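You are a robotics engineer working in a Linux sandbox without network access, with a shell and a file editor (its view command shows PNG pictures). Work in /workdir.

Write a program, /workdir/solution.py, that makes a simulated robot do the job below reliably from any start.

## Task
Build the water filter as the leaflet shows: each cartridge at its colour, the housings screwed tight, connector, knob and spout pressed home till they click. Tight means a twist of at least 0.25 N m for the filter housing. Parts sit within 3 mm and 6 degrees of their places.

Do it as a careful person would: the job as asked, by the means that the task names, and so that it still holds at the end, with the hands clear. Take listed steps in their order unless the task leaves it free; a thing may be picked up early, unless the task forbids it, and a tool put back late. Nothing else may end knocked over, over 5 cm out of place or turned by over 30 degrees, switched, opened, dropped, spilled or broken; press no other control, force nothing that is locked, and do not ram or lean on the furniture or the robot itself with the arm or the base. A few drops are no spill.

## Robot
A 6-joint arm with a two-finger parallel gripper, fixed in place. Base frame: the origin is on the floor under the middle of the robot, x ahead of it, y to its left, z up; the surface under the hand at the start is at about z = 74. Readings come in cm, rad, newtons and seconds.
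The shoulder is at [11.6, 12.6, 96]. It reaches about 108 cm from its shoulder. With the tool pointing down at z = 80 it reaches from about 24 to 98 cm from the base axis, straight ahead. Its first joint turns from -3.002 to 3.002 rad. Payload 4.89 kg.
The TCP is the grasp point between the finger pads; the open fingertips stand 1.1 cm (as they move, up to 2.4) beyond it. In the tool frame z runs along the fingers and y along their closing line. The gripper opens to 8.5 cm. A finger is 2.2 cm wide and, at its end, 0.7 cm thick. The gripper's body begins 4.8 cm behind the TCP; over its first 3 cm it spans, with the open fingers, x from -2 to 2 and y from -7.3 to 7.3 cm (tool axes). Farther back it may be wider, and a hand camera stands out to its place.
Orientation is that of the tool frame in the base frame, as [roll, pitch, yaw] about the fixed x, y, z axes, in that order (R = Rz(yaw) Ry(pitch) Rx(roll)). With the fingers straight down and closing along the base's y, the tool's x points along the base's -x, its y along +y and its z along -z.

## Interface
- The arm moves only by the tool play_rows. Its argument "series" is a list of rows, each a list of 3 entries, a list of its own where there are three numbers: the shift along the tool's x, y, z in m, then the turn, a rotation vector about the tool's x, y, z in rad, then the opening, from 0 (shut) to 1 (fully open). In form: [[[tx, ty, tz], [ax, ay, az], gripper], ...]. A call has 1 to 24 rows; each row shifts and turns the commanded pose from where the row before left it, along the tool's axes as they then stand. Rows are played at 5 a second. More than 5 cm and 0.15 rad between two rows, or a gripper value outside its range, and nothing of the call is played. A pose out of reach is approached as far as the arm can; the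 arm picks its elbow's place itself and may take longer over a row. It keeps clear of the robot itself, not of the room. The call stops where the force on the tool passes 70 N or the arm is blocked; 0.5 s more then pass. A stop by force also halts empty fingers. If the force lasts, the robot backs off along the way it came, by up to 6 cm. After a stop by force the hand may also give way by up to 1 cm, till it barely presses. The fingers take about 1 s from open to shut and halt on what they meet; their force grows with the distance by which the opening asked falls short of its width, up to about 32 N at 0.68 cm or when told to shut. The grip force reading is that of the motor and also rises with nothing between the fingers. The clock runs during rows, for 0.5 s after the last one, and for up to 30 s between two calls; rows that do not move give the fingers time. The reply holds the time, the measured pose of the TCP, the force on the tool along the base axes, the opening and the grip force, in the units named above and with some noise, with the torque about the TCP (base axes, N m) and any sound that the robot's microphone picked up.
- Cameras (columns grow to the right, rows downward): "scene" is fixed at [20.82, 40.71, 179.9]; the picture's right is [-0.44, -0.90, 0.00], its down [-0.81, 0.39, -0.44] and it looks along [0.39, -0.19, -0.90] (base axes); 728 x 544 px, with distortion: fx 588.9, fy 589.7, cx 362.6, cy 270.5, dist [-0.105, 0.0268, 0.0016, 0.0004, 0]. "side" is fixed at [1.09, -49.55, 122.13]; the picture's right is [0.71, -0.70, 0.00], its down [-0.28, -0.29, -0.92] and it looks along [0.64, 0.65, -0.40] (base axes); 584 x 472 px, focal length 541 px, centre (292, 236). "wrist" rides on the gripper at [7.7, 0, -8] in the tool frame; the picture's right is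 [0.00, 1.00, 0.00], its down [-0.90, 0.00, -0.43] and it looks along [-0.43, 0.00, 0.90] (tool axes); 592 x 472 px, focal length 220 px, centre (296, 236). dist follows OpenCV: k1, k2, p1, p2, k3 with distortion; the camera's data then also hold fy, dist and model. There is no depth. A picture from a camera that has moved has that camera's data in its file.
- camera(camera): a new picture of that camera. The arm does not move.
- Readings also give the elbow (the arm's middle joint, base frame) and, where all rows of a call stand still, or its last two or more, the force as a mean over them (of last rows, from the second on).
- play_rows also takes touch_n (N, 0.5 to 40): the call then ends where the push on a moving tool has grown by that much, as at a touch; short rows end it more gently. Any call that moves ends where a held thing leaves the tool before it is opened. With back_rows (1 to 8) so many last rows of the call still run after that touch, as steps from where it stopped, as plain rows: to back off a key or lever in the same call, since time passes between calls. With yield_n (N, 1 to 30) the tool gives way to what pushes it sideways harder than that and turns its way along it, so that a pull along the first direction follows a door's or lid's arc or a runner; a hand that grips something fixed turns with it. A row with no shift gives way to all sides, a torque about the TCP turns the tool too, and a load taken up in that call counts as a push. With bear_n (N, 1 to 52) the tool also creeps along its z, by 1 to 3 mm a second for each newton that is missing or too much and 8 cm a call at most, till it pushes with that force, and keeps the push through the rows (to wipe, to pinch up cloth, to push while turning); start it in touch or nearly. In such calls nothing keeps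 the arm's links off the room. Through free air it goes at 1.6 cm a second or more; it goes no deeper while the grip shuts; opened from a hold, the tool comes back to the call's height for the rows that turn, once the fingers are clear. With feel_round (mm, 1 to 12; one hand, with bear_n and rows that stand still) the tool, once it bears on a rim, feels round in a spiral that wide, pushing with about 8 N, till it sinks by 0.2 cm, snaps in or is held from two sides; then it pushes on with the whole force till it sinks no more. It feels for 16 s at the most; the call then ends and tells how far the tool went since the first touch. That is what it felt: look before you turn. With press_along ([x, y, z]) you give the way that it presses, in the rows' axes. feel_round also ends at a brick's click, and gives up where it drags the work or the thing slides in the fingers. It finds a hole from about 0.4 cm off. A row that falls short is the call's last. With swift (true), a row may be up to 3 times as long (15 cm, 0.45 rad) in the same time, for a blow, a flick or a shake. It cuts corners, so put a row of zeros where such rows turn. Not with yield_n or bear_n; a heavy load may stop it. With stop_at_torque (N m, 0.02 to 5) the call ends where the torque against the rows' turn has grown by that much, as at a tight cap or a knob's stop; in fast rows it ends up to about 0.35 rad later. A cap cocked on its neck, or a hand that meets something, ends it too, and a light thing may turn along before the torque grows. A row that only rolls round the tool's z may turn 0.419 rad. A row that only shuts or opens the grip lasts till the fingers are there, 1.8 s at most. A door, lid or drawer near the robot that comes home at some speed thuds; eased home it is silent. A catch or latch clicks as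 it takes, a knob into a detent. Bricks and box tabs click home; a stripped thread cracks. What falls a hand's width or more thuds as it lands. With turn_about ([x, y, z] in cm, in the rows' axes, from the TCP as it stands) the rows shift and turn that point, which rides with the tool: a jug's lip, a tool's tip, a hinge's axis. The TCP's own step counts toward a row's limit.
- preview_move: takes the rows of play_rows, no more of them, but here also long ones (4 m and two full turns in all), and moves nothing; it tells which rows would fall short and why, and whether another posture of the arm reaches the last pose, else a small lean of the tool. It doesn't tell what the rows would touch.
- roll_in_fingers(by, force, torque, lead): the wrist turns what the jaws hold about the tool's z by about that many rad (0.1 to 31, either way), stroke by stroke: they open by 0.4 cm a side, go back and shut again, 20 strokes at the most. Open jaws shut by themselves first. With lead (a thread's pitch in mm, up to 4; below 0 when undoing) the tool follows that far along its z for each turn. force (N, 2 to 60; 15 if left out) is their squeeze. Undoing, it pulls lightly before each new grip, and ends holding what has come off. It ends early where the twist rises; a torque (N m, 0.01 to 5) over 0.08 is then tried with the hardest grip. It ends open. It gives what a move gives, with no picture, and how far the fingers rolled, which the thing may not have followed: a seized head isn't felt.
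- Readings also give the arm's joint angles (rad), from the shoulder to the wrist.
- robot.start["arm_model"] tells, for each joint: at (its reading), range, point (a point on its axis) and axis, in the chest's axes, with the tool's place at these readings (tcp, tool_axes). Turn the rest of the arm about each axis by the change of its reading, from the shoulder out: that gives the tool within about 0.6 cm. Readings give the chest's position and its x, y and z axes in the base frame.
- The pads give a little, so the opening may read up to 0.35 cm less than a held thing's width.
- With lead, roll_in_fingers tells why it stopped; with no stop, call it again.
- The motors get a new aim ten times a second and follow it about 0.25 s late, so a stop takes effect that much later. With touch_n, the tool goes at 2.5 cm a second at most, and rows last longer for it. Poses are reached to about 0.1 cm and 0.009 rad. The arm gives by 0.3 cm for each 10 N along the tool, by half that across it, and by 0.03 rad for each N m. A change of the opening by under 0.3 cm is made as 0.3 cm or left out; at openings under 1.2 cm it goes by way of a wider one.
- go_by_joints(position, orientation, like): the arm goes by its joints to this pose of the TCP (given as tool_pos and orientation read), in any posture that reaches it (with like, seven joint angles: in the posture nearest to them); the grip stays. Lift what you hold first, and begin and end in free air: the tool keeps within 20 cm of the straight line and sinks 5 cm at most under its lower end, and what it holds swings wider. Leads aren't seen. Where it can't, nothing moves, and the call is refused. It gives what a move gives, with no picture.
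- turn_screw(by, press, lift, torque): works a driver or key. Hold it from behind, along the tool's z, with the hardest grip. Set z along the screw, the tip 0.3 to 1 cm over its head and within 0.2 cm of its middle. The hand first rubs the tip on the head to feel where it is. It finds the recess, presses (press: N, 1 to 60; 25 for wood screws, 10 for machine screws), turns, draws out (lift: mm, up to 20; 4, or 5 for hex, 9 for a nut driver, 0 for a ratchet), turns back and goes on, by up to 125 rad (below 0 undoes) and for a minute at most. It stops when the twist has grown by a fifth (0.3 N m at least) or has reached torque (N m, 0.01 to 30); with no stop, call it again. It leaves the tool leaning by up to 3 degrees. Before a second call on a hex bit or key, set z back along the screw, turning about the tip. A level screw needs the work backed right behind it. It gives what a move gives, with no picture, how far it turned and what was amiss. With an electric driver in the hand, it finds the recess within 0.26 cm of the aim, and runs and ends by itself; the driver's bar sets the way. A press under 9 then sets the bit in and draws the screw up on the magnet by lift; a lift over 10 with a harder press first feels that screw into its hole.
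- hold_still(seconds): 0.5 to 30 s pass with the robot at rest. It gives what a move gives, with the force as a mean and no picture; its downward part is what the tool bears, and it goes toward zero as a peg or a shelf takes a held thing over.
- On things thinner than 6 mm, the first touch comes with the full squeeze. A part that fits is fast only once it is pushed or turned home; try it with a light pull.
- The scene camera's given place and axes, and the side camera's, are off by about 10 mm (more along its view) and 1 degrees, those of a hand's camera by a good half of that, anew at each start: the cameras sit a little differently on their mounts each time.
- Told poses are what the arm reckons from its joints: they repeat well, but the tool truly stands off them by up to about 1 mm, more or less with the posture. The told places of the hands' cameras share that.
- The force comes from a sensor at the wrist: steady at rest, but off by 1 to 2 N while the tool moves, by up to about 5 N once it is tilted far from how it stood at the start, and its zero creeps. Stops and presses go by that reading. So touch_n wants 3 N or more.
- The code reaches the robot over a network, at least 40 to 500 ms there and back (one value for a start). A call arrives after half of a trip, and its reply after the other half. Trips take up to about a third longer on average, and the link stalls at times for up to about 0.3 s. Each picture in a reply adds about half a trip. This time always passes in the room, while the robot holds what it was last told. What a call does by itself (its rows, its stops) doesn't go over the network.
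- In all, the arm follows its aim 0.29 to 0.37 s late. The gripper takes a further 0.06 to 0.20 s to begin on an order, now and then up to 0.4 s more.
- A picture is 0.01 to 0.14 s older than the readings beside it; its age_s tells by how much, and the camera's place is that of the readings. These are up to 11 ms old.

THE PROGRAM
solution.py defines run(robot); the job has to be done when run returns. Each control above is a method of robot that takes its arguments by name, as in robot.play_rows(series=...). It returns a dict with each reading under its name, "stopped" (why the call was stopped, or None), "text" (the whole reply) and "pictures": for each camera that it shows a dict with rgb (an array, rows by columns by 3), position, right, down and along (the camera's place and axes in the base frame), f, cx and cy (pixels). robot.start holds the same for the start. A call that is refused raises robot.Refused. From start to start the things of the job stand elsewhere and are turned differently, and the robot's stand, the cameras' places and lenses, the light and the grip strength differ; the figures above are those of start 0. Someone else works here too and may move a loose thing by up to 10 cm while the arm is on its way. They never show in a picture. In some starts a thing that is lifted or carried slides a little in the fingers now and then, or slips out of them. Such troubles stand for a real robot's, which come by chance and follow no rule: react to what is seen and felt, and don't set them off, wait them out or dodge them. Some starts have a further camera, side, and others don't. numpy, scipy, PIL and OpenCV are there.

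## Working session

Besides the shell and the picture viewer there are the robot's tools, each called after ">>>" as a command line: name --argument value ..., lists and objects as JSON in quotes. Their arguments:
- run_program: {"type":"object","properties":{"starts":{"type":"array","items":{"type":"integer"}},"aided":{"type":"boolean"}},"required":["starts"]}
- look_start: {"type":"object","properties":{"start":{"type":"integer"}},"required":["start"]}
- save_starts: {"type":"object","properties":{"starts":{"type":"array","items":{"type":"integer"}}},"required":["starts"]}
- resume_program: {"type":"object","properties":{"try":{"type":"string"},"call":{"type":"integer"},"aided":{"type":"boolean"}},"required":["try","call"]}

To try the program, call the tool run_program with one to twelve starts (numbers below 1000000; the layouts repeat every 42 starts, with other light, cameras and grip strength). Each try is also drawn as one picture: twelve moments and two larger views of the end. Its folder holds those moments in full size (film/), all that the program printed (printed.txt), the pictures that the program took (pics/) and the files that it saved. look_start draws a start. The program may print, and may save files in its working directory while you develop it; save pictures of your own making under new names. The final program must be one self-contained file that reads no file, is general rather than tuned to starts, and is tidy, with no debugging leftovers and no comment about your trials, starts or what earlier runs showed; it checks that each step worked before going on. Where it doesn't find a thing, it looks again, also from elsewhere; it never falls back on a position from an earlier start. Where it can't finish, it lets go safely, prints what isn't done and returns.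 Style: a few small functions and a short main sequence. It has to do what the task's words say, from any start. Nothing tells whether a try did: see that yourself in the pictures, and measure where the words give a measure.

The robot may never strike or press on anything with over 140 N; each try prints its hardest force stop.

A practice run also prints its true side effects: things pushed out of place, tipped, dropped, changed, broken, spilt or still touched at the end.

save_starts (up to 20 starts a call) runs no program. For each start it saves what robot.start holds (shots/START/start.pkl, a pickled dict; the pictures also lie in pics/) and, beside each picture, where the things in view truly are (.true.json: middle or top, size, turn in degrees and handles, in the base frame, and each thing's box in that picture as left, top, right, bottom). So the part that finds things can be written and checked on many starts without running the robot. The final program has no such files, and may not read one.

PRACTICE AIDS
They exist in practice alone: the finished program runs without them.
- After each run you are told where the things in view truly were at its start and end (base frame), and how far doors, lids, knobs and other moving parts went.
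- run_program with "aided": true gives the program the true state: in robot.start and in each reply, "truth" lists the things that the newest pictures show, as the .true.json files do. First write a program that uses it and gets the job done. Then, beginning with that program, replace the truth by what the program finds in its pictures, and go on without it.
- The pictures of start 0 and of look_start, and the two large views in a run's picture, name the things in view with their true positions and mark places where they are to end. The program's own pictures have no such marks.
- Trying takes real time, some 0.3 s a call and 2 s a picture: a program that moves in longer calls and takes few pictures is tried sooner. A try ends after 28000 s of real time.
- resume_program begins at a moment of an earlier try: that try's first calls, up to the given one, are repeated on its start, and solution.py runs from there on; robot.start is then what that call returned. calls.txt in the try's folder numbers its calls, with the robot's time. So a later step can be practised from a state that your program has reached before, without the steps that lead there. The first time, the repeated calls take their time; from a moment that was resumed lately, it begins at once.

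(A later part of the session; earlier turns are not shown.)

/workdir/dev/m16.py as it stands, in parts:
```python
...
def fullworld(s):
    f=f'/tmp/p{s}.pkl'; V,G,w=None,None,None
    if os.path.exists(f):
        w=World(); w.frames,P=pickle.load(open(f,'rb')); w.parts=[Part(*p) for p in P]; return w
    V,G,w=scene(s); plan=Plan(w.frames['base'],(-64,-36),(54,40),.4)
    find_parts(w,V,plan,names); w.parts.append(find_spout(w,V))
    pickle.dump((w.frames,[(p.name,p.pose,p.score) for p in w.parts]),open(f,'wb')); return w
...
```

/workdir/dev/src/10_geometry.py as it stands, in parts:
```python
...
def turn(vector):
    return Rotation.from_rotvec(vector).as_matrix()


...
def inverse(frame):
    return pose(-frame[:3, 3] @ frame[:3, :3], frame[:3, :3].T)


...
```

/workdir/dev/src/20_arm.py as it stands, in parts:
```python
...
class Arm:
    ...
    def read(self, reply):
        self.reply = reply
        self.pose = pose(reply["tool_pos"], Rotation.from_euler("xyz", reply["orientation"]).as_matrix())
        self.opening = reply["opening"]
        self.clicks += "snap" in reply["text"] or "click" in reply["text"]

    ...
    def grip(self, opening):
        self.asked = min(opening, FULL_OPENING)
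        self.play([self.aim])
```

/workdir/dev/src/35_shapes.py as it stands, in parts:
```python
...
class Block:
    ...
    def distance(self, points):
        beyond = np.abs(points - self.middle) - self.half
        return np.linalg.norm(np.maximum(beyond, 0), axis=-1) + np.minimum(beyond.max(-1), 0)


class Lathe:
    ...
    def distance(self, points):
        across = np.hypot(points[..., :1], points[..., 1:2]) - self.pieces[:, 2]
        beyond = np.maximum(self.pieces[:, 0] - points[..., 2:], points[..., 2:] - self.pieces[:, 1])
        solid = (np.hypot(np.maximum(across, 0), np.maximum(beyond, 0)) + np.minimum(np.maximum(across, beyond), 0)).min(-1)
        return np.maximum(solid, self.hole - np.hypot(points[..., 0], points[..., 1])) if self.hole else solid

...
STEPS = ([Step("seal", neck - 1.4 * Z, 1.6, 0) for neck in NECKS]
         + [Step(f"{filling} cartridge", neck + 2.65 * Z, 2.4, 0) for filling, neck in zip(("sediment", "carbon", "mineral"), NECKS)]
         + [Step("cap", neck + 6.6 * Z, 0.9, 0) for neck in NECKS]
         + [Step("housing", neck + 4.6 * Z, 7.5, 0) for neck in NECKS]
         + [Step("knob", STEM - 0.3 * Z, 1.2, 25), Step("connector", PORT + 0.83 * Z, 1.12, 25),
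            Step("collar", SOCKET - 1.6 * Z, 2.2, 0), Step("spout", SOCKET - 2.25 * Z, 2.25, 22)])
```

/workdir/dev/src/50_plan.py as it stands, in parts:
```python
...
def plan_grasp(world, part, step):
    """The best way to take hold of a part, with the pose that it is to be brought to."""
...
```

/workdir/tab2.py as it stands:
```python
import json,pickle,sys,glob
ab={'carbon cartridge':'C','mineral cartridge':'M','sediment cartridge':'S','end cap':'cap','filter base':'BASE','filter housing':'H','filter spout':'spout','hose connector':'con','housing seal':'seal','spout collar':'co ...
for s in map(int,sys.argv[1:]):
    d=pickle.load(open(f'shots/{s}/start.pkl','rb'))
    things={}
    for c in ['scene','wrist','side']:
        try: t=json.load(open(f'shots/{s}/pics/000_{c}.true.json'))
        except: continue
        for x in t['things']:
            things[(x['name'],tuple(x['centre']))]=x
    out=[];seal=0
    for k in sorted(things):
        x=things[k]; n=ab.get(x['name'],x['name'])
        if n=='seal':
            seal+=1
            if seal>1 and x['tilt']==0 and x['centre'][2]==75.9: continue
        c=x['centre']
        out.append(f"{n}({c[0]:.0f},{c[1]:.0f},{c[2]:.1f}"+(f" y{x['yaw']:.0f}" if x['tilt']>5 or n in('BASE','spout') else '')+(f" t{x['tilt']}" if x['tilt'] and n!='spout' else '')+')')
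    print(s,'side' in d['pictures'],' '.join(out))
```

```bash
cd /workdir; cat dev/src/50_plan.py dev/src/60_look.py
```

```text
# ---------------------------------------------------------------- planning grips and ways

HOVER = 6.0
TURNS = np.arange(24) * np.pi / 12
Grasp = namedtuple("Grasp", "cost part tool grip gap goal seats")


def finger_points(opening):
    """Points on the fingers and the palm, in the tool frame."""
    points = [[x, y, -4.8] for x in (-2, 0, 2) for y in (0, 1, 2)] + [3.9 * heading(a) - 8.3 * Z for a in np.linspace(0, np.pi, 7)]
    for y0, z0, y1, z1, radius, width in gripper_links(opening):
        way = unit(np.array([0, y1 - y0, z1 - z0])) * radius
        middles = np.linspace([0, y0, z0] - way, [0, y1, z1], 6 if width < 1.2 else 4)
        points += [middle + side * np.cross(X, way) + x * X for middle in middles for side in (1, -1)
                   for x in np.linspace(-width, width, 5 if width < 1.2 else 3)]
    return np.vstack([points, np.array(points) * [1, -1, 1]])


def grips(name, slant):
    """Poses of a part in the tool frame, with its axis slanted against the fingers, and how insecure each is."""
    kind, rotation = KINDS[name], hand_down(0, slant).T
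    stretch, found = np.linspace(*kind.stretch, 40), []
    for side, across, depth in product((-2.55, 2.55) if name == "seal" else (0,), (0, -0.4, 0.4, -0.75, 0.75),
                                       (0.05, 0.15, 0.3, 0.45, 0.65, 0.9, 1.25, 1.65)):
        grip = pose([across, side, tip_depth(kind.width) - depth] - stretch.mean() * rotation[:, 2], rotation)
        on_pad = apply(grip, np.outer(stretch, Z))
        share = np.mean((np.abs(on_pad[:, 0]) < 1.05) & (on_pad[:, 2] < tip_depth(kind.width)))
        if share > 0.5 and not (name == "seal" and (across or depth != 0.15)):
            found.append((grip, 5 * (1 - share) + 1.5 * across ** 2 + 0.2 * depth))
    return np.array([grip for grip, _ in found]), np.array([cost for _, cost in found])


def body_clearance(world, tool, but=None):
    balls = arm_balls(tool)
    return (world.clearance(balls[:, :3], but, 10) - balls[:, 3]).min()


def stance_costs(world, part, frame, holds, gap, turns=TURNS):
    """For each turn about the part's axis and each grip: how awkward the hand stands when the part is at the frame."""
    width, backs = KINDS[part.name].width, np.linalg.inv(holds)
    fingers = np.vstack([finger_points(width), finger_points(width + gap)])
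    fingers = np.einsum("kij,nj->kni", backs[:, :3, :3], fingers) + backs[:, None, :3, 3]
    opened = fingers[:, fingers.shape[1] // 2:]
    fits = part.shape.distance(opened).min(1) > 0.1
    costs = np.full((len(turns), len(holds)), np.inf)
    for row, angle in zip(costs, turns):
        turned = frame @ pose(rotation=turn(angle * Z))
        tool = turned @ backs[len(backs) // 2]
        lean, above = angle_between(tool[:3, 2], -Z), shifted(tool, HOVER * Z)
        if lean > 1.0 or not reachable(tool) or not reachable(shifted(above, 0.8 * heading(bearing(tool[:3, 3])))):
            continue
        body = min(body_clearance(world, tool, part), body_clearance(world, above, part))
        if body > 0.8:
            points = apply(turned, fingers)
            usable = fits & (world.clearance(points, part).min(1) > 0.11)
            if usable.any():
                spare = np.min([world.room(points[usable] + rise * Z, part).min(1) for rise in (0.8, 3.5)], axis=0)
                row[usable] = (np.where(spare > 0.11, 8 * np.maximum(0.9 - spare, 0) ** 2, np.inf) + 0.5 * max(3 - body, 0)
                               + 3 * lean ** 2 + 0.12 * roll_of(tool) ** 2)
    return costs


def bench(world, but):
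    """A roomy place on the table in front of the base."""
    spots = apply(world.frames["base"], [[x, y, 0] for x in range(-20, 25, 4) for y in (-13, -17, -21)])
    room = world.room(spots + 2 * Z, but, 14)
    return spots[np.argmax(room - 0.25 * np.maximum(46 - np.hypot(*spots[:, :2].T), 0) - 0.02 * np.linalg.norm(spots - but.place, axis=1))]


def seat_of(world, step):
    """Where the hand lets go of a step's part. A seal falls the last bit, as one finger stays over the neck."""
    return world.frames["base"] @ pose(step.home + (step.lead + 0.2) * Z * (step.name == "seal"))


def ways_on(world, part, step):
    """The (cost, slant, goal) of taking a part to its seat, or else of setting it on the bench in a handier way."""
    spot, sideways = bench(world, part), world.frames["base"][:3, 0]
    widest = {"housing": 0, "seal": 0, "connector": 0.9, "spout": 0.9}.get(part.name, 0.2 if part.shape is CARTRIDGE else 0.65)
    ways = []
    for slant in np.radians([sign * degrees for degrees in (0, 10, 20, 28, 35, 42, 50, 57, 70, 90, 110, 125) for sign in (1, -1)][1:]):
        if abs(slant) <= widest:
            ways.append((2 * abs(slant), slant, seat_of(world, step)))
        if abs(slant) < 1 and part.shape not in (CONNECTOR, SPOUT):
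            ways.append((10, slant, pose(spot - part.shape.bottom * Z)))
        if abs(slant) > 0.7 and part.shape not in (SEAL, SPOUT):
            ways += [(17, slant, along(spot + part.shape.radius * Z, sign * sideways)) for sign in (1, -1)]
    return sorted(ways, key=lambda way: way[0])


def plan_grasp(world, part, step):
    """The best way to take hold of a part, with the pose that it is to be brought to."""
    flip = pose(rotation=turn(np.pi * X))
    frames = [part.pose, part.pose @ flip] if part.shape in (CARTRIDGE, SEAL) else [part.pose]
    turns = np.array([0, np.pi]) + np.pi / 2 if part.shape is SPOUT else TURNS
    best, picks = Grasp(np.inf, part, None, None, None, None, False), {}
    for cost, slant, goal in ways_on(world, part, step):
        holds, insecurity = grips(part.name, slant)
        for (gap, narrowness), (index, frame) in product(((1.5, 0), (0.8, 2)), enumerate(frames)):
            if len(holds) and cost + narrowness + insecurity.min() < best.cost:
                if (slant, gap, index) not in picks:
                    picks[slant, gap, index] = stance_costs(world, part, frame, holds, gap, turns)
                pick = picks[slant, gap, index] + cost + narrowness + insecurity
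                if pick.min() < best.cost:
                    put = stance_costs(world, part, goal, holds, 0.8, turns)
                    total = pick + (put if part.shape is SPOUT else put.min(0))
                    row, column = np.unravel_index(total.argmin(), total.shape)
                    if total.min() < best.cost:
                        tool = frame @ pose(rotation=turn(turns[row] * Z)) @ inverse(holds[column])
                        spin = turns[row if part.shape is SPOUT else put[:, column].argmin()] - turns[row]
                        best = Grasp(total.min(), part, tool, inverse(tool) @ frame, gap, goal @ pose(rotation=turn(spin * Z)), cost < 10)
    return best


def way_is_clear(world, corners, points, but, margin=2.0):
    poses = corners[:1] + [step for a, b in zip(corners, corners[1:]) for step in line(a, b, 3.0, 0.25)]
    return (world.clearance(np.array([apply(tool, points) for tool in poses]), but, 3).min() > margin
            and all(reachable(tool) and body_clearance(world, tool, but) > margin for tool in poses[1:]))


def plan_way(world, start, goal, points, but):
    """The corners of a way that lifts some points of the tool frame over everything, and keeps the arm clear."""
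    front = apply(world.frames["base"], [0, -8, 0])
    for height in (12.5, 15, 18, 21, 25, 30, 36):
        ends = [drawn_in(shifted(tool, max(TABLE + height - apply(tool, points)[:, 2].min(), 0) * Z), 0.3) for tool in (start, goal)]
        middle = rolled([*front[:2], max(end[2, 3] for end in ends)], -Z, (roll_of(start) + roll_of(goal)) / 2)
        for corners in (ends, [ends[0], middle, ends[1]]):
            if way_is_clear(world, corners, points, but):
                return corners + [goal]
    raise Setback("there is no clear way")


def plan_look(world, mount, place, eye, points, but=None):
    """A tool pose that puts the camera near the eye, with the place in the upper part of its picture."""
    outward = bearing(place - SHOULDER)
    options = product((0, 0.6, -0.6, 1.2, -1.2), (0, -0.25, 0.25, 0.5, 0.75), (0, 3, 7, 12), (0, 4, 8, 13, 19))
    for swerve, lean, rise, pull in sorted(options, key=lambda o: 6 * abs(o[0]) + 4 * abs(o[1]) + o[2] + 0.8 * o[3]):
        rotation = hand_down(outward + swerve, lean)
        tool = pose(eye + rise * Z - pull * heading(outward) - rotation @ mount[:3, 3], rotation)
        right, down, depth = apply(inverse(tool @ mount), place)
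        if abs(right) < 0.75 * depth and -0.7 * depth < down < 0 and reachable(tool) and way_is_clear(world, [tool, tool], points, but, 3):
            return tool
    raise Setback("there is nowhere to look from")


# ---------------------------------------------------------------- looking

class Job:
    """The arm, what it holds, its camera's mount, and the world as last seen."""

    def __init__(self, robot):
        self.robot, self.arm, self.world = robot, Arm(robot), World()
        self.mount = inverse(self.arm.pose) @ camera_pose(robot.start["pictures"]["wrist"])
        self.held, self.grip, self.surveyed = None, None, False

    def snap(self):
        reply = self.robot.camera(camera="wrist")
        self.arm.read(reply)
        view = View(reply["pictures"]["wrist"], self.arm.pose, self.mount, self.arm.opening)
        if self.held:
            self.held.pose = self.arm.pose @ self.grip
        if self.surveyed:
            view.table = table_tint(self.world, view)
        return view

    def hand_points(self):
        points = finger_points(max(self.arm.opening, self.arm.asked))[::2]
        return np.vstack([points, apply(self.grip, self.held.shape.outline(100 * X)[0][::4])]) if self.held else points

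    def travel(self, goal):
        self.arm.move(*plan_way(self.world, self.arm.aim, goal, self.hand_points(), self.held))

    def look(self, place, eye):
        self.travel(plan_look(self.world, self.mount, place, eye, self.hand_points(), self.held))
        return self.snap()

    def look_round(self, place, height, offsets):
        """Pictures of a place from above it, offset by (away from the robot, to its left)."""
        axes = turn(bearing(place - SHOULDER) * Z)
        return [self.look(place, [*place[:2], TABLE + height] + axes @ [*offset, 0]) for offset in offsets]

    def peer(self, place, rotation, distance):
        """A picture with a place in its middle, from a height at which nothing can be in the way."""
        self.arm.move(drawn_in(pose(place - rotation @ apply(self.mount, distance * Z), rotation)))
        return self.snap()


BASE_SLACK = (1, 1, 0.15, 0.003, 0.003, 0.05)


def base_guesses(job):
    """Places where the base may be: first from the start's pictures, then all along the table."""
    pictures, table = job.robot.start["pictures"], Plan(pose(TABLE * Z), (25, -60), (95, 70), 0.6)
    views = [View(pictures["wrist"], job.arm.pose, job.mount, job.arm.opening), View(pictures["scene"])]
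    found = [find_wire(FURNISHINGS["base"][0], [view], table, np.arange(-2.9, 0, 0.05), 1.5) for view in views]
    return [frame[:3, 3] for frame, match in sorted(found, key=lambda f: -f[1]) if match] + [[60, y, TABLE] for y in (0, 30, -30)]


def calibrate(job, base, first):
    """Looks at the base from several sides, and so learns both its pose and how the camera sits on the hand."""
    wire, middle, yaw = FURNISHINGS["base"][0], apply(base, [-2, 0, 4]), bearing(base[:3, 1])
    views = [first] + [job.peer(middle, hand_down(yaw + swerve, lean), 26) for swerve, lean in ((-1.57, -0.3), (0, 0.25), (1.57, -0.3))]
    near = Plan(pose([*base[:2, 3], TABLE], base[:3, :3]), (-4.4, -4.4), (4.5, 4.5), 0.4)
    seen = [find_wire(wire, [view], near, np.arange(-0.1, 0.11, 0.025), 1.5) for view in views]
    if min(match for _, match in seen) < 0.3:
        return views, 0.0
    rows = np.vstack([np.c_[np.eye(3), -view.pose[:3, :3]] for view in views] + [10 * np.eye(6)[2]])
    found = np.linalg.lstsq(rows, np.r_[np.concatenate([frame[:3, 3] for frame, _ in seen]), 10 * TABLE], rcond=None)[0]
    mount = job.mount @ pose(found[3:])
    for view in views:
        view.place(view.tool @ mount)
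    base, match, mount = fit(wire, pose(found[:3], base[:3, :3]), views, BASE_SLACK, (8, 6, 5, 4, 3, 2, 1.5), mount)
    if match > 0.5:
        job.world.frames["base"], job.mount = base, mount
    return views, match


def find_base(job):
    job.arm.move(drawn_in(shifted(job.arm.aim, max(TABLE + 32 - job.arm.aim[2, 3], 0) * Z)))
    for place in base_guesses(job):
        view = job.peer(np.array([*place[:2], TABLE + 4]), hand_down(bearing(place) / 2, -0.3), 38)
        around = Plan(pose([*place[:2], TABLE]), (-25, -30), (25, 30), 0.5)
        base, match = find_wire(FURNISHINGS["base"][0], [view], around, np.arange(-2.9, 0, 0.04), 1.5)
        if match > 0.45:
            views, match = calibrate(job, pose([*base[:2, 3], TABLE], turn(bearing(base[:3, 0]) * Z)), view)
            if match > 0.5:
                return views
    raise Setback("the filter's base was not found")


def survey(job):
    """Pictures of the whole work place from a safe height."""
    base, views = job.world.frames["base"], []
    places = [(-21, -6, -0.3), (-42, -6, -0.3)] + [(x, 12, 0) for x in (-42, -21, 0, 20, 38)] + [(x, -6, -0.3) for x in (38, 20, 0)]
    for x, y, lean in places:
        goal = drawn_in(pose(apply(base, [x, y, 24]), hand_down(bearing(base[:3, 1]), lean)))
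        job.travel(goal) if job.surveyed else job.arm.move(goal)
        views.append(job.snap())
    return views


def find_furnishings(world, views):
    """Finds the boards, and the things beside them that the arm has to keep clear of."""
    regions = {"seal board": ((-50, -22), (-20, 28)), "spout board": ((20, -22), (50, 28)), "leaflet": ((-25, 5), (25, 32)),
               "basket": ((45, -22), (75, 28)), "wall": ((-85, 0), (-46, 1))}
    for name, (low, high) in regions.items():
        frame, match = find_wire(FURNISHINGS[name][0], views, Plan(world.frames["base"], low, high, 0.4), np.arange(-0.4, 0.41, 0.025))
        if match > 0.25:
            world.frames[name] = frame
    for view in views:
        view.table = table_tint(world, view)


def find_missing(world, views, plan, least):
    find_parts(world, views, plan, [name for name in KINDS if world.missing(name) and name != "spout"], least)
    if world.missing("spout") and "spout board" in world.frames:
        spout = find_spout(world, views)
        if spout.score > 0.3:
            world.parts.append(spout)


def whole_table(world):
    return Plan(world.frames["base"], (-66, -38), (56, 42), 0.4)


def take_stock(job):
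    views = find_base(job) + survey(job)
    world, rims = job.world, Wire(*NECK_RIMS, *SMALL_RIMS)
    world.frames["base"], _, job.mount = fit(rims, world.frames["base"], views, BASE_SLACK, (5, 4, 4, 3, 3, 2, 1.5, 1.5), job.mount)
    find_furnishings(world, views)
    find_missing(world, views, whole_table(world), 0.35)
    job.surveyed = True


def search_near(job, place):
    """Looks for the missing parts around a place."""
    views = job.look_round(place, 30, [(-8, 9), (2, 9), (2, -9), (-8, -9)])
    forget_the_gone(job.world, views)
    find_missing(job.world, views, Plan(pose([*place[:2], job.world.frames["base"][2, 3]]), (-20, -20), (20, 20), 0.4), 0.45)


def search_everywhere(job):
    views = survey(job)
    find_furnishings(job.world, views)
    job.world.parts = [part for part in job.world.parts if part.fitted]
    find_missing(job.world, views, whole_table(job.world), 0.35)


def forget_the_gone(world, views, but=None):
    """Drops the loose parts that should be plain in all of the pictures but are not there. Returns them."""
    gone = []
    for part in [part for part in world.parts if not part.fitted and part is not but and part.shape is not SPOUT]:
        middle = part.place[None]
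        plain = [view for view in views if view.shows(apply(part.pose, part.shape.core)).all() and np.linalg.norm(view.eye - middle) < 38
                 and world.room(np.linspace(view.eye, part.place, 40)[:-2], part).min() > 0.3]
        if len(plain) > 1 and examine(part.name, part.pose, plain, world.covers(part.place, part)).score < 0.25:
            world.parts.remove(part)
            gone.append(part)
    return gone


def inspect(job, part):
    """Looks closely at a part and its neighbours. Returns the pictures, or None where something had been moved."""
    world = job.world
    views = job.look_round(part.place, 21 + 0.6 * (part.place[2] - TABLE) + 8 * (part.shape is SPOUT), [(-3, 7), (-3, -7)])
    seen = examine(part.name, part.pose, views) if part.shape is SPOUT else polish(world, part, views)
    gone = forget_the_gone(world, views, part)
    if seen.score > (0.3 if part.shape is SPOUT else 0.45):
        part.pose = seen.pose
    else:
        world.parts.remove(part)
        gone.append(part)
    for lost in gone:
        if world.missing(lost.name):
            search_near(job, lost.place)
    return None if gone else views


def follow_base(job, views, slack=(0.1, 0.1, 0.05, 0.001, 0.001, 0.005), reaches=(4, 3, 2, 1.5), start=None):
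    """Brings the base's pose and that of the parts on it up to date. Returns whether the pictures show it there."""
    world, before = job.world, job.world.frames["base"]
    covers = [(part.shape, part.pose) for part in world.parts if part.shape is not SPOUT and np.linalg.norm(part.place - before[:3, 3]) < 25]
    base, match, _ = fit(FURNISHINGS["base"][0], before if start is None else start, views, slack, reaches, covers=covers)
    if match > 0.4:
        world.frames["base"] = base
        for part in world.parts:
            part.pose = base @ inverse(before) @ part.pose if part.fitted else part.pose
    return match > 0.4


def refind_base(job):
    before = job.world.frames["base"]
    views = job.look_round(before[:3, 3], 36, [(-6, 10), (-6, -10)])
    base, _ = find_wire(FURNISHINGS["base"][0], views, Plan(before, (-15, -15), (15, 15), 0.4), np.arange(-0.8, 0.81, 0.025))
    if base is None or not follow_base(job, views, BASE_SLACK, start=base):
        raise Setback("the filter's base was not seen")


def follow_grip(job, view):
    """Sees how the part sits in the fingers, where it may have slid or turned."""
    part, tool = job.held, view.tool
    free = 1.0 if part.shape is SEAL else 0.15
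    axes = np.kron(np.eye(2), tool[:3, :3])
    spread = np.diag(np.square([0.12, 0.12 * free, 0.1, 0.04 * free, 0.04, 0.04 * free]))
    best = examine(part.name, part.pose, [view], slack=axes @ spread @ axes.T, reaches=(7, 5, 4, 3, 2, 1.5))
    if best.score < 0.6:
        pinch = pose(apply(tool, (tip_depth(job.arm.opening) - 1) * Z), tool[:3, :3])
        for sag, twist in product((0, 0.5, 1.0), (0, -0.12, 0.12, -0.25, 0.25)):
            guess = shifted(pinch @ pose(rotation=turn(twist * Y)) @ inverse(pinch) @ part.pose, -sag * Z)
            option = examine(part.name, guess, [view], slack=9 * axes @ spread @ axes.T, reaches=(9, 7, 5, 4, 3, 2, 1.5))
            best = option if option.score > best.score + 0.08 else best
    if best.score > 0.25:
        part.pose, job.grip = best.pose, inverse(tool) @ best.pose
```

```bash
cd /workdir; cat dev/src/70_work.py dev/hooks.py dev/x1.py dev/mk.sh last.sh; cat dev/off.py dev/m16.py
```

```text
# ---------------------------------------------------------------- handling

def choose_grasp(job, step):
    """Finds a loose part of the step's kind and a way to take it. Returns the grasp and close pictures of the part."""
    world, awkward = job.world, []
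    for _ in range(8):
        loose = [part for part in world.parts if part.name == step.name and not part.fitted and part not in awkward]
        if not loose:
            if awkward and not world.missing(step.name):
                raise Setback(f"the {step.name} lies where it can't be gripped")
            search_everywhere(job)
            continue
        part = min(loose, key=lambda part: 100 * (abs(part.axis[2]) < 0.7) + np.linalg.norm(part.place - SHOULDER))
        views = inspect(job, part)
        if views:
            grasp = plan_grasp(world, part, step)
            if grasp.tool is not None:
                return grasp, views
            awkward.append(part)
    raise Setback(f"the {step.name} was not found")


def pick(job, grasp, views):
    arm, part, width = job.arm, grasp.part, KINDS[grasp.part.name].width
    arm.asked = min(width + grasp.gap, FULL_OPENING)
    job.travel(drawn_in(shifted(grasp.tool, HOVER * Z)))
    view, covers = job.snap(), job.world.covers(part.place, part)
    slack = (0.1, 0.1, 0.04, 0.01, 0.01, 0.01)
    seen = examine(part.name, part.pose, views + [view], covers, slack, (4, 3, 2, 1.5))
    if colour_match(part.name, seen.pose, [view]) < 0.15 or examine(part.name, seen.pose, [view], covers, slack, (3, 2)).score < 0.2:
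        raise Setback(f"the {part.name} is no longer there")
    change = seen.pose @ inverse(part.pose)
    goal, frame = change @ grasp.tool, change @ grasp.tool @ grasp.grip
    arm.move(shifted(goal, min(HOVER - 1, part.shape.radius * 2 + 1) * Z))
    if arm.feel(goal, 5) and np.linalg.norm(arm.pose[:3, 3] - goal[:3, 3]) > 0.3:
        raise Setback(f"the fingers met something on their way to the {part.name}")
    arm.grip(max(width - 1.2, 0))
    if abs(arm.opening - width) > 0.4:
        raise Setback(f"the fingers did not get the {part.name}")
    job.held, job.grip = part, inverse(arm.pose) @ frame
    job.grip[1, 3] = grasp.grip[1, 3]
    arm.move(shifted(arm.aim, 2.5 * Z))


def tool_for(job, frame, above=0.0):
    """The tool pose that puts the held part at a frame, or some way above it."""
    return shifted(frame @ inverse(job.grip), above * Z)


def check_hold(job):
    if job.arm.opening < KINDS[job.held.name].width - 0.4:
        raise Setback(f"the {job.held.name} slipped out of the fingers")


def let_go(job, rise=HOVER):
    arm, part = job.arm, job.held
    part.pose = arm.pose @ job.grip
    arm.grip(KINDS[part.name].width + 0.9)
    job.held = None
    arm.move(shifted(arm.aim, 0.5 * Z), drawn_in(shifted(arm.aim, rise * Z)))


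def set_down(job, goal):
    """Sets the held part on the table."""
    job.travel(tool_for(job, goal, 3))
    check_hold(job)
    follow_grip(job, job.snap())
    job.arm.move(tool_for(job, goal, 0.8))
    job.arm.feel(tool_for(job, goal, -0.6), 3, 0.2)
    let_go(job)


def fetch(job, step):
    """Ends with a part in the hand, held so that it can go to its seat. Returns the pose that it is to have there."""
    for _ in range(4):
        grasp, views = choose_grasp(job, step)
        pick(job, grasp, views)
        if grasp.seats:
            return inverse(job.world.frames["base"]) @ grasp.goal
        set_down(job, grasp.goal)
    raise Setback(f"the {step.name} could not be turned upright")


def line_up(job, step, seat):
    """Brings the held part just over its seat, by what the camera sees of both. Returns the seat's pose."""
    frames = job.world.frames
    for above in (step.lead + 5, step.lead + 1.2):
        goal = tool_for(job, frames["base"] @ seat, above)
        job.travel(goal) if above > step.lead + 2 else job.arm.move(goal)
        check_hold(job)
        view = job.snap()
        follow_grip(job, view)
        if not follow_base(job, [view]):
            refind_base(job)
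            raise Setback("the base has moved")
    goal = frames["base"] @ seat
    tool = tool_for(job, goal)
    if body_clearance(job.world, tool, job.held) < 0.2 or not reachable(tool):
        raise Setback(f"the {step.name} has turned in the fingers")
    job.arm.move(tool_for(job, goal, step.lead + 0.4))
    return goal


def short_of(job, goal):
    """How far the held part stands above a pose."""
    return (job.arm.pose @ job.grip)[2, 3] - goal[2, 3]


def feel_in(job, force, width):
    job.arm.play([job.arm.aim] * 4, bear_n=force, feel_round=width, press_along=(-job.arm.aim[2, :3]).tolist())


def insert(job, step, goal):
    """Lowers the held part into its seat, and presses it till it clicks where it is that kind."""
    arm, clicks = job.arm, job.arm.clicks
    arm.feel(tool_for(job, goal, step.lead - 0.8), 4, 0.2)
    if step.push or short_of(job, goal) > step.lead - 0.55:
        if not arm.reply["stopped"]:
            arm.feel(tool_for(job, goal), 4, 0.3)
        feel_in(job, step.push or 6, 3)
    if not step.push and short_of(job, goal) > 0.25:
        arm.feel(shifted(arm.aim, -(short_of(job, goal) + 0.2) * Z), 4, 0.4)
    if short_of(job, goal) > 0.35 or step.push and arm.clicks == clicks:
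        raise Setback(f"the {step.name} did not go home")


def drop_seal(job, goal):
    """Hooks the seal's far side over the neck, and lowers it till the inner finger nearly touches the rim."""
    outward = unit((goal[:3, 3] - tool_for(job, goal)[:3, 3]) * [1, 1, 0])
    dipped = pose(goal[:3, 3] - 0.4 * Z, turn(0.14 * np.cross(Z, outward)) @ goal[:3, :3])
    job.arm.move(tool_for(job, shifted(dipped, 0.12 * outward), 0.9))
    job.arm.feel(tool_for(job, shifted(dipped, 0.12 * outward), 0.1), 3, 0.2)
    job.arm.feel(tool_for(job, dipped, -0.15), 3, 0.1)


def screw(job, part):
    """Screws a housing down stroke by stroke, till the twist says that it is tight."""
    arm, width = job.arm, KINDS["housing"].width
    height, rested = part.place[2] + 4.0, part.place[2]
    for _ in range(9):
        arm.asked = width + 1.0
        arm.move(rolled([*part.place[:2], height], -Z, roll_of(arm.aim)))
        arm.roll(-2.8 - roll_of(arm.aim), 0.41)
        arm.grip(0)
        stop = arm.roll(5.6, 0.35, bear_n=6, stop_at_torque=0.2)
        height = arm.pose[2, 3]
        if stop:
            tighten(job)
            break
        arm.grip(width + 1.0)
    arm.grip(width + 1.0)
    part.pose = shifted(part.pose, -0.9 * Z)


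def tighten(job):
    job.arm.roll(1.0, 0.06, bear_n=12, stop_at_torque=0.2)


def confirm(job, step, part):
    """Checks with the camera that a part sits at its place, and then counts it as fitted."""
    world, views = job.world, [job.snap()]
    home = pose(apply(world.frames["base"], step.home - 0.9 * Z * (step.name == "housing")), swing(part.axis, Z) @ part.pose[:3, :3])
    for _ in range(2):
        seen = examine(part.name, home, views, world.covers(home[:3, 3], part), (0.15, 0.15, 0.3, 0.06, 0.06, 0.06))
        if seen.score > 0.3 and np.linalg.norm(seen.place - home[:3, 3]) < 0.35 and angle_between(seen.axis, Z) < 0.1:
            part.pose, part.fitted = home, True
            return
        part.pose = home
        views = job.look_round(home[:3, 3], 20 + step.home[2], [(-7, 8), (-7, -8)]) if len(views) == 1 else views
    part.pose = seen.pose
    raise Setback(f"the {step.name} does not sit right")


def fit_part(job, step):
    seat = fetch(job, step)
    part = job.held
    if step.name == "seal":
        drop_seal(job, line_up(job, step._replace(lead=0.3), seat))
    else:
        insert(job, step, line_up(job, step, seat))
    if step.name == "housing":
        let_go(job, 0.5)
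        part.pose = pose(apply(job.world.frames["base"], step.home))
        screw(job, part)
        job.arm.move(shifted(job.arm.aim, HOVER * Z))
    else:
        let_go(job)
    confirm(job, step, part)


def recover(job):
    """Frees the hand after a setback: what it still holds goes on the bench, and what it lost is looked for."""
    arm, part, place = job.arm, job.held, job.arm.pose[:3, 3].copy()
    if part and arm.opening < KINDS[part.name].width - 0.4:
        job.held = None
        job.world.parts.remove(part)
    if not job.held:
        arm.grip(arm.opening + 1.0)
    arm.move(drawn_in(shifted(arm.aim, 3 * Z)))
    if job.held:
        rotation = swing((arm.pose @ job.grip)[:3, 2], Z) @ (arm.pose @ job.grip)[:3, :3]
        set_down(job, pose(bench(job.world, part) - part.shape.bottom * Z, rotation))
    elif part:
        search_near(job, np.array([*place[:2], TABLE]))


def persist(job, step):
    for attempt in range(6):
        try:
            if attempt:
                recover(job)
            return fit_part(job, step)
        except Setback as setback:
            reason = setback
    raise reason


def run(robot):
    job, left = Job(robot), list(STEPS)
    try:
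        take_stock(job)
        while left:
            persist(job, left[0])
            left.pop(0)
        job.travel(pose(apply(job.world.frames["base"], [0, -12, 30]), hand_down(0)))
    except (Setback, robot.Refused) as reason:
        print(f"Stopped because {reason}. Not done: {', '.join(step.name for step in left)}.")


import pickle, time, traceback, functools
np.set_printoptions(suppress=True, linewidth=200)
LOG=open('log.txt','w'); JOB=[None]; SHOT=[0]; TAG=['']
def fmt(x):
    if isinstance(x,np.ndarray): return '['+' '.join(f'{v:.2f}' for v in x.ravel())+']'
    return f'{x:.2f}' if isinstance(x,(float,np.floating)) else str(x)
def log(*a): print(*map(fmt,a),file=LOG,flush=True)
def now(): return JOB[0].arm.reply['t']
def loc(p): return apply(inverse(JOB[0].world.frames['base']),p)
def deg(a,b): return float(np.degrees(angle_between(a,b)))
TRUE={'housing':'filter housing','seal':'housing seal','spout':'filter spout'}
def true_of(part):
    L=[t for t in JOB[0].arm.reply.get('truth') or [] if TRUE.get(part.name,part.name) in t['name']]
    if not L: return ''
    c=apply(part.pose,[0,-2.8,8]) if part.name=='spout' else part.place
    t=min(L,key=lambda t:np.linalg.norm(np.array(t['centre'])-c))
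    return 'err'+fmt((c-t['centre'])@JOB[0].world.frames['base'][:3,:3])+f" t{deg(part.axis,Z):.0f}/{t['tilt']}"
def wrap(name,after=None,before=None,cls=None):
    f=getattr(cls,name) if cls else globals()[name]
    @functools.wraps(f)
    def g(*a,**k):
        old=TAG[0]
        if not cls: TAG[0]=name
        pre=before(*a,**k) if before else None
        try: r=f(*a,**k)
        except Setback as e:
            if not getattr(e,'told',0): e.told=1; log(now(),'SETBACK',name,e); print(int(now()),str(e)[:70])
            raise
        finally: TAG[0]=old
        if after: after(r,pre,*a,**k)
        return r
    setattr(cls,name,g) if cls else globals().__setitem__(name,g)
def saved(v,pre,job):
    SHOT[0]+=1; p=dict(job.arm.reply['pictures']['wrist']); p['rgb']=cv2.imencode('.png',p['rgb'])[1]
    w=job.world
    pickle.dump(dict(pic=p,mount=job.mount,tool=job.arm.pose,opening=job.arm.opening,truth=job.arm.reply.get('truth'),new=1,t=now(),frames=w.frames,
        parts=[(q.name,q.pose,q.fitted) for q in w.parts],held=job.held and (w.parts.index(job.held),job.grip)),open(f'v{SHOT[0]:03d}_{TAG[0]}.pkl','wb'))
def played(r,pre,arm,poses,**k):
    if k or r:
        p=arm.reply; extra=[l[:150] for l in p['text'].split('\n') if l and not l.startswith(('t:','tool_pos','orient','contact','wrist_t','opening','gripper_f','joint','elbow','chest','mean f'))]
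        log('   ',p['t'],TAG[0],*[f'{a[:5]}={b}' for a,b in k.items() if a!='press_along'],'at',loc(arm.pose[:3,3]),'F',np.array(p['contact_force']),'Tz',p['wrist_torque'][2],'w',p['opening'],*extra)
wrap('__init__',lambda r,p,job,robot:JOB.__setitem__(0,job),cls=Job); wrap('snap',saved,cls=Job); wrap('play',played,cls=Arm)
wrap('calibrate',lambda r,p,job,*a:log(now(),'cal',r[1],job.mount[:3,3]))
wrap('take_stock',lambda r,p,job:log(now(),'stock',job.mount[:3,3],list(job.world.frames),*[f'{q.name[:4]}{q.score:.2f}' for q in job.world.parts]))
wrap('inspect',lambda r,p,job,part:log(now(),f'#{SHOT[0]} inspect',part.name,bool(r),loc(part.place),'moved',part.place-p,true_of(part)),lambda job,part:part.place.copy())
wrap('plan_grasp',lambda g,p,w,part,st:log(now(),'grasp',round(time.process_time()-p),'s cost',g.cost,*([] if g.tool is None else ['slant',np.degrees(np.arctan2(g.grip[0,2],-g.grip[2,2])),'lean',deg(g.tool[:3,2],-Z),'gap',g.gap,'seats',g.seats,'roll',roll_of(g.tool)])),lambda *a:time.process_time())
wrap('pick',lambda r,p,job,g,v:log(now(),'picked w',job.arm.opening,job.grip[:3,3]-g.grip[:3,3]))
SCORE=[0]
def ex(name,guess,views,*a,_f=examine,**k):
    r=_f(name,guess,views,*a,**k); SCORE.append(r); return r
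examine=ex
def fg(r,p,job,view): log(now(),f'#{SHOT[0]} inhand',max(q.score for q in SCORE[p[1]:]),job.grip[:3,3]-p[0][:3,3],'deg',deg(job.grip[:3,2],p[0][:3,2]),true_of(job.held))
wrap('follow_grip',fg,lambda job,view:(job.grip.copy(),len(SCORE)))
MATCH=[0]
def ft(*a,_f=fit,**k):
    r=_f(*a,**k); MATCH[0]=r[1]; return r
fit=ft
wrap('follow_base',lambda r,p,job,*a,**k:log(now(),'base',float(MATCH[0]),(inverse(p)@job.world.frames['base'])[:3,3],np.degrees(bearing((inverse(p)@job.world.frames['base'])[:3,0]))),lambda job,*a,**k:job.world.frames['base'])
wrap('insert',lambda r,p,job,st,goal:log(now(),'inserted short',short_of(job,goal),((job.arm.pose@job.grip)[:3,3]-goal[:3,3])[:2]))
wrap('confirm',lambda r,p,job,st,part:log(now(),f'#{SHOT[0]} CONFIRMED',st.name,SCORE[-1].score,loc(SCORE[-1].place)-st.home,'deg',deg(SCORE[-1].axis,Z),true_of(part)))
for n in ('find_base','survey','search_near','search_everywhere','refind_base','recover','set_down','screw','drop_seal','line_up','let_go','choose_grasp','fetch'):
    wrap(n,None,(lambda n:lambda *a,**k:log(now(),n) if n not in('choose_grasp','fetch','let_go','line_up') else None)(n))
_run=run
def run(robot):
    try: _run(robot); print('end',int(now()),'cpu',int(time.process_time()))
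    except Exception: log(traceback.format_exc()); print(traceback.format_exc()[-600:])
def tighten(job):
    a=job.arm
    for k in range(14):
        if roll_of(a.aim)>2.85:
            a.grip(6.3); a.roll(-3,.41); a.grip(0)
        a.roll(.12,.06,bear_n=12); a.play([a.aim]*3)
        log('   twist',roll_of(a.pose),a.reply['wrist_torque'][2],np.array(a.reply['contact_force']),a.pose[2,3],[(t['centre'],t['yaw']) for t in a.reply.get('truth',[]) if 'base' in t['name']],a.reply['text'][-60:].replace('\n',' ') if 'heard' in a.reply['text'] else '')
        if abs(a.reply['wrist_torque'][2])>.7: break
#!/bin/bash
# mk.sh [experiment]: dev build with logging hooks
cd /workdir; cat dev/src/*.py $@ dev/hooks.py > solution.py; python3 -c "import ast;ast.parse(open('solution.py').read())"; python3 -m pyflakes solution.py 2>/dev/null | head
#!/bin/bash
cd /workdir; N=$(ls runs | tail -1 | cut -d_ -f1); for D in runs/${N}_*; do echo "== $D"; cat $D/log.txt; done
import sys,glob,pickle,os
sys.path.insert(0,'/workdir')
for f in sorted(glob.glob('/workdir/dev/src/*.py')): exec(open(f).read())
np.set_printoptions(suppress=True,precision=3,linewidth=170)
def loadv(f):
    d=pickle.load(open(f,'rb')); p=dict(d['pic']); p['rgb']=cv2.imdecode(p['rgb'],1)
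    v=View(p,d['tool'],d['mount'] if 'new' in d else inverse(d['tool'])@camera_pose(p)@d['mount'],d['opening']); v.truth=d.get('truth'); v.off=d.get('off'); v.name=f; v.d=d; return v
def loadr(run,*ns): return [loadv(glob.glob(f'/workdir/runs/{run}/v{n:03d}_*.pkl')[0]) for n in ns]
def tru(v,name,near=None):
    L=[t for t in v.truth if name in t['name']]
    if near is not None: L.sort(key=lambda t:np.linalg.norm(np.array(t['centre'])-near))
    return L
def onz(v,px,z):
    d=v.pose[:3,:3]@np.r_[(np.array(px)-v.centre)/v.focal,1]; return v.eye+d*(z-v.eye[2])/d[2]
def tri(vs,pxs):
    A=np.zeros((3,3));b=np.zeros(3)
    for v,px in zip(vs,pxs):
        d=unit(v.pose[:3,:3]@np.r_[(np.array(px)-v.centre)/v.focal,1]); M=np.eye(3)-np.outer(d,d); A+=M; b+=M@v.eye
    return np.linalg.solve(A,b)
def crop(v,items,size=400,pad=12,dots=True,gamma=.7):
    P=[apply(f,s.outline(apply(inverse(f),v.eye))[0]) for s,f in items]; P=np.vstack(P); px=v.project(P)
    c=(px.max(0)+px.min(0))/2; h=(px.max(0)-px.min(0)).max()/2+pad; k=size/(2*h)
    M=np.array([[k,0,size/2-k*c[0]],[0,k,size/2-k*c[1]]])
    im=cv2.warpAffine((255*(v.rgb/255.)**gamma).astype('u1'),M,(size,size),flags=cv2.INTER_CUBIC)[:,:,::-1].copy()
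    if dots:
        for p,ok in zip(px,v.shows(P)):
            if ok: cv2.circle(im,tuple(np.round((M@np.r_[p,1])*16).astype(int).tolist()),14,(0,255,255),-1,cv2.LINE_AA,4)
    return im
def sheet(ims,cols,out='/workdir/pics/a.png'):
    ims=list(ims)
    while len(ims)%cols: ims.append(ims[0]*0)
    cv2.imwrite(out,np.vstack([np.hstack(ims[i:i+cols]) for i in range(0,len(ims),cols)]))
def dimfit(make,p0,sd,cases,slack,reaches=(4,3,2,2,1.5,1.5,1.2)):
    """cases: list of [frame, views]; alternates pose and dimensions jointly by finite differences"""
    p=np.array(p0,float); sd=np.array(sd,float); f0=[c[0].copy() for c in cases]; tot=np.zeros(len(p)+6*len(cases))
    S=np.diag(1/np.square(np.r_[sd,np.concatenate([c[2] if len(c)>2 else slack for c in cases])]))
    from scipy.spatial import cKDTree
    for reach in reaches:
        sh=make(p); shs=[make(p+0.01*e) for e in np.eye(len(p))]; O=[];W=[];J=[]
        for ci,c in enumerate(cases):
            f=c[0]
            for v in c[1]:
                eye=apply(inverse(f),v.eye); P,T,Ou,pol=sh.outline(eye); seen=v.shows(apply(f,P))
                if seen.sum()<5: continue
                o,w,sl=edge_equations(sh,f,v,reach); P=P[seen]; mv=sl[:,:3]@f[:3,:3]
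                j=np.zeros((len(o),len(tot))); j[:,len(p)+6*ci:len(p)+6*ci+6]=sl[:,:6]
                for k,s2 in enumerate(shs):
                    P2,T2=s2.outline(eye)[:2]; d,ix=cKDTree(np.c_[P2,T2]).query(np.c_[P,T[seen]]); D=P2[ix]-P; D-=T2[ix]*(D*T2[ix]).sum(1)[:,None]
                    j[:,k]=np.where(np.linalg.norm(D,axis=1)<0.025,(D*mv).sum(1)/0.01,0)
                O.append(o);W.append(w);J.append(j)
        O,W,J=map(np.concatenate,(O,W,J)); ch=np.zeros(len(tot))
        for sc in np.array([1,.5,.3,.3])*reach:
            t=.5*W/(1+((O-J@ch)/sc)**2)**2; H=J.T@(J*t[:,None])+S; ch=np.linalg.solve(H,J.T@(t*O)-S@tot)
        tot+=ch; p=p+ch[:len(p)]
        for ci,c in enumerate(cases):
            d=ch[len(p)+6*ci:][:6]; c[0]=pose(c[0][:3,3]+d[:3],turn(d[3:])@c[0][:3,:3])
    print('dims',p,'sd',np.sqrt(np.diag(np.linalg.inv(H)))[:len(p)],'match',round(np.mean(W*(abs(O-J@ch)<.9)),2))
    return p
def loadrun(d,pat='*'): return [loadv(f) for f in sorted(glob.glob(f'{d}/v*_{pat}.pkl'))]
def rundir(s): return sorted(glob.glob(f'/workdir/runs/*_start{s}'))[-1]
def truths(V):
    T={}
    for v in V:
        for t in v.truth or []: T[(t['name'],tuple(t['centre']))]=t
    return list(T.values())
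def basepose(T):
    b=[t for t in T if 'base' in t['name']][0]; return pose([*b['centre'][:2],TABLE],turn(np.radians(b['yaw'])*Z))
def mosaic(V,F,x0,x1,y0,y1,k,z=0.5):
    xs,ys=np.meshgrid(np.arange(x0,x1,1/k),np.arange(y1,y0,-1/k)); P=apply(F,np.stack([xs,ys,0*xs+z],-1))
    best=np.full(xs.shape,1e9); out=np.zeros((*xs.shape,3),'u1')
    for v in V:
        px=v.project(P); d=np.linalg.norm(P-v.eye,axis=-1)+1e9*~(v.shows(P)&(px[...,1]<400)); m=d<best; best[m]=d[m]
        out[m]=(255*sample(v.image,px)**1.5).clip(0,255).astype('u1')[m]
    return out[:,:,::-1].copy()
def survey(s):
    V=loadrun(rundir(s)); T=truths(V); B=basepose(T)
    B=fit(Wire(*NECK_RIMS,*SMALL_RIMS),B,V[:4],[1,1,.15,.003,.003,.05],(3,2,1.5,1.5))[0]
    return V,T,B
def rel(B,f):
    r=inverse(B)@f; return np.r_[r[:3,3],np.degrees(bearing(r[:3,0]))].round(2)
def draw(v,items,gamma=.8):
    im=(255*(v.rgb/255.)**gamma).astype('u1')[:,:,::-1].copy()
    for s,f in items:
        P=apply(f,s.outline(apply(inverse(f),v.eye))[0])
        for p in v.project(P)[v.shows(P)]: cv2.circle(im,tuple(np.round(p*16).astype(int).tolist()),12,(0,0,255),-1,cv2.LINE_AA,4)
    return im
_S={}
def survey(s):
    if s in _S: return _S[s]
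    V=loadrun(rundir(s)); T=truths(V); B=basepose(T)
    B,m,mount=fit(Wire(*NECK_RIMS,*SMALL_RIMS),B,V,[1,1,.15,.003,.003,.05],(5,4,4,3,3,2,1.5,1.5),V[0].d['mount'])
    return V,T,B
NAME={'filter housing':'housing','housing seal':'seal','hose connector':'connector','spout collar':'collar','filter spout':'spout'}
def kindof(t):
    n=t['name']; return NAME.get(n,'cap' if 'cap' in n else n)
def furnish(V,B):
    w=World(); w.frames['base']=B; yaws=np.arange(-.4,.41,.025)
    for n,lo,hi in (('seal board',(-45,-15),(-20,25)),('spout board',(20,-15),(45,25)),('leaflet',(-20,6),(20,30)),('basket',(45,-15),(72,25)),('wall',(-80,0),(-46,1))):
        w.frames[n]=find_wire(FURNISHINGS[n][0],V,Plan(B,lo,hi,.4),yaws)[0]
    return w
def scene(s):
    V,T,B=survey(s); f=f'/tmp/w{s}.pkl'
    if os.path.exists(f): w=World(); w.frames=pickle.load(open(f,'rb'))
    else: w=furnish(V,B); pickle.dump(w.frames,open(f,'wb'))
    for v in V: v.table=table_tint(w,v)
    o=B[:3,3]-basepose(T)[:3,3]
    G=[(kindof(t),np.array(t['centre'])+o,t['tilt']) for t in T if 'base' not in t['name']]+[('knob',apply(w.frames['spout board'],[-5,-1,1.9]),0)]
    return V,G,w
from off import *
import time
names=[n for n in KINDS if n!='spout']
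def fullworld(s):
    f=f'/tmp/p{s}.pkl'; V,G,w=None,None,None
    if os.path.exists(f):
        w=World(); w.frames,P=pickle.load(open(f,'rb')); w.parts=[Part(*p) for p in P]; return w
    V,G,w=scene(s); plan=Plan(w.frames['base'],(-64,-36),(54,40),.4)
    find_parts(w,V,plan,names); w.parts.append(find_spout(w,V))
    pickle.dump((w.frames,[(p.name,p.pose,p.score) for p in w.parts]),open(f,'wb')); return w
if __name__=='__main__':
  for s in map(int,sys.argv[1:]):
    w=fullworld(s); t=time.time(); out=[]
    for st in STEPS:
        pass
        for k in range(4):
            gs=[plan_grasp(w,p,st) for p in w.parts if p.name==st.name and not p.fitted]; g=min(gs,key=lambda g:g.cost)
            if g.tool is None: out.append(st.name+' IMPOSSIBLE'); g.part.fitted=True; break
            done=g.seats
            sl=np.degrees(np.arctan2(g.grip[0,2],-g.grip[2,2])); ln=np.degrees(angle_between(g.tool[:3,2],-Z))
            if not done or g.cost>4: out.append(f"{st.name[:4]}:{'seat' if done else 'up' if g.goal[2,2]>.5 else 'lie'} c{g.cost:.0f} b{sl:.0f} l{ln:.0f}{'n' if g.gap<1 else ''}")
            g.part.pose=g.goal
            if done: g.part.pose=w.frames['base']@pose(st.home-.9*Z*(st.name=='housing')); g.part.fitted=True; break
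    print(s,round(time.time()-t),' | '.join(out),flush=True)
```

```bash
cd /workdir; python3 - <<'E'
import re
f='dev/src/50_plan.py'; s=open(f).read()
s=s.replace("""    opened = fingers[:, fingers.shape[1] // 2:]
    fits = part.shape.distance(opened).min(1) > 0.1
""","""    opened = fingers[:, fingers.shape[1] // 2:] @ turn(turns[0] * Z).T
    fits = part.shape.distance(opened).min(1) > 0.1
""")
open(f,'w').write(s)
E
cat > dev/m17.py <<'E'
from m16 import *
for s in map(int,sys.argv[1:]):
    w=fullworld(s); p=[p for p in w.parts if p.name=='spout'][0]
    g=plan_grasp(w,p,STEPS[-1]); print(s,g.cost,np.degrees(np.arctan2(g.grip[1,2],-g.grip[2,2])),inverse(g.grip)[:3,3],inverse(g.grip)[:3,2],g.gap)
E
cd dev; ls /tmp/p1*.pkl; python3 m17.py 126 127 128 129 130; cd ..; python3 tab2.py 31 12 23 0
```

```text
/tmp/p131.pkl
/tmp/p132.pkl
126 0.3997740364838066 4.2337781373365014e-17 [-0.  -0.  13.4] [ 0.  0. -1.] 1.5
127 0.37666684809365686 -2.321353752261659e-16 [ 0.  -0.  13.4] [-0.  0. -1.] 1.5
128 0.4015213693335937 -8.791972707374776e-17 [ 0.  -0.  13.4] [-0.  0. -1.] 1.5
129 0.40194742501279485 -1.247806121642632e-16 [-0.   0.  13.4] [-0. -0. -1.] 1.5
130 0.37983690139026016 -4.4380656023764576e-17 [-0.   0.  13.4] [ 0. -0. -1.] 1.5
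31 True C(69,40,79.2) cap(61,46,75.6) cap(68,52,75.6) cap(83,47,74.6) BASE(59,14,76.6 y-97) H(69,-27,79.9) H(69,-20,79.9) H(69,-12,79.9) spout(56,-28,82.9 y-90) con(44,-8,74.9 y-39 t90) seal(53,40,75.9) M(74,62,78.2) S(72,46,79.2) col(80,-19,74.6)
12 True C(63,39,79.2) cap(49,5,74.6) cap(61,46,75.6) cap(71,66,74.6) BASE(60,14,76.6 y-91) H(69,-27,79.9) H(69,-20,79.9) H(69,-12,79.9) spout(56,-28,82.9 y-90) con(53,-8,75.9 y-117 t90) seal(53,40,75.9) M(61,60,78.2) S(67,47,79.2) col(36,-8,74.6)
23 True C(83,9,78.2) cap(54,7,74.6) cap(76,26,75.6) cap(79,47,74.6) BASE(73,-6,76.6 y-89) H(84,-47,79.9) H(84,-40,79.9) H(84,-32,79.9) spout(71,-48,82.9 y-90) con(63,-28,74.9 y177 t90) seal(68,20,75.9) M(78,33,79.2) S(91,25,78.2) col(62,-14,74.6)
0 True C(68,34,75.8 y93 t90) cap(61,44,75.6) cap(61,52,75.6) cap(70,55,75.6) BASE(57,20,76.6 y-83) H(69,-22,79.9) H(69,-14,79.9) H(69,-7,79.9) spout(56,-22,82.9 y-90) con(45,-4,74.9 y-83 t90) seal(53,44,75.9) M(62,67,75.9 y-176 t90) S(76,48,78.2) col(47,-13,74.6)
```

```bash
cd /workdir; dev/mk.sh dev/x1.py; ls runs | tail -3
```

```text
011_start135
011_start136
011_start137
```

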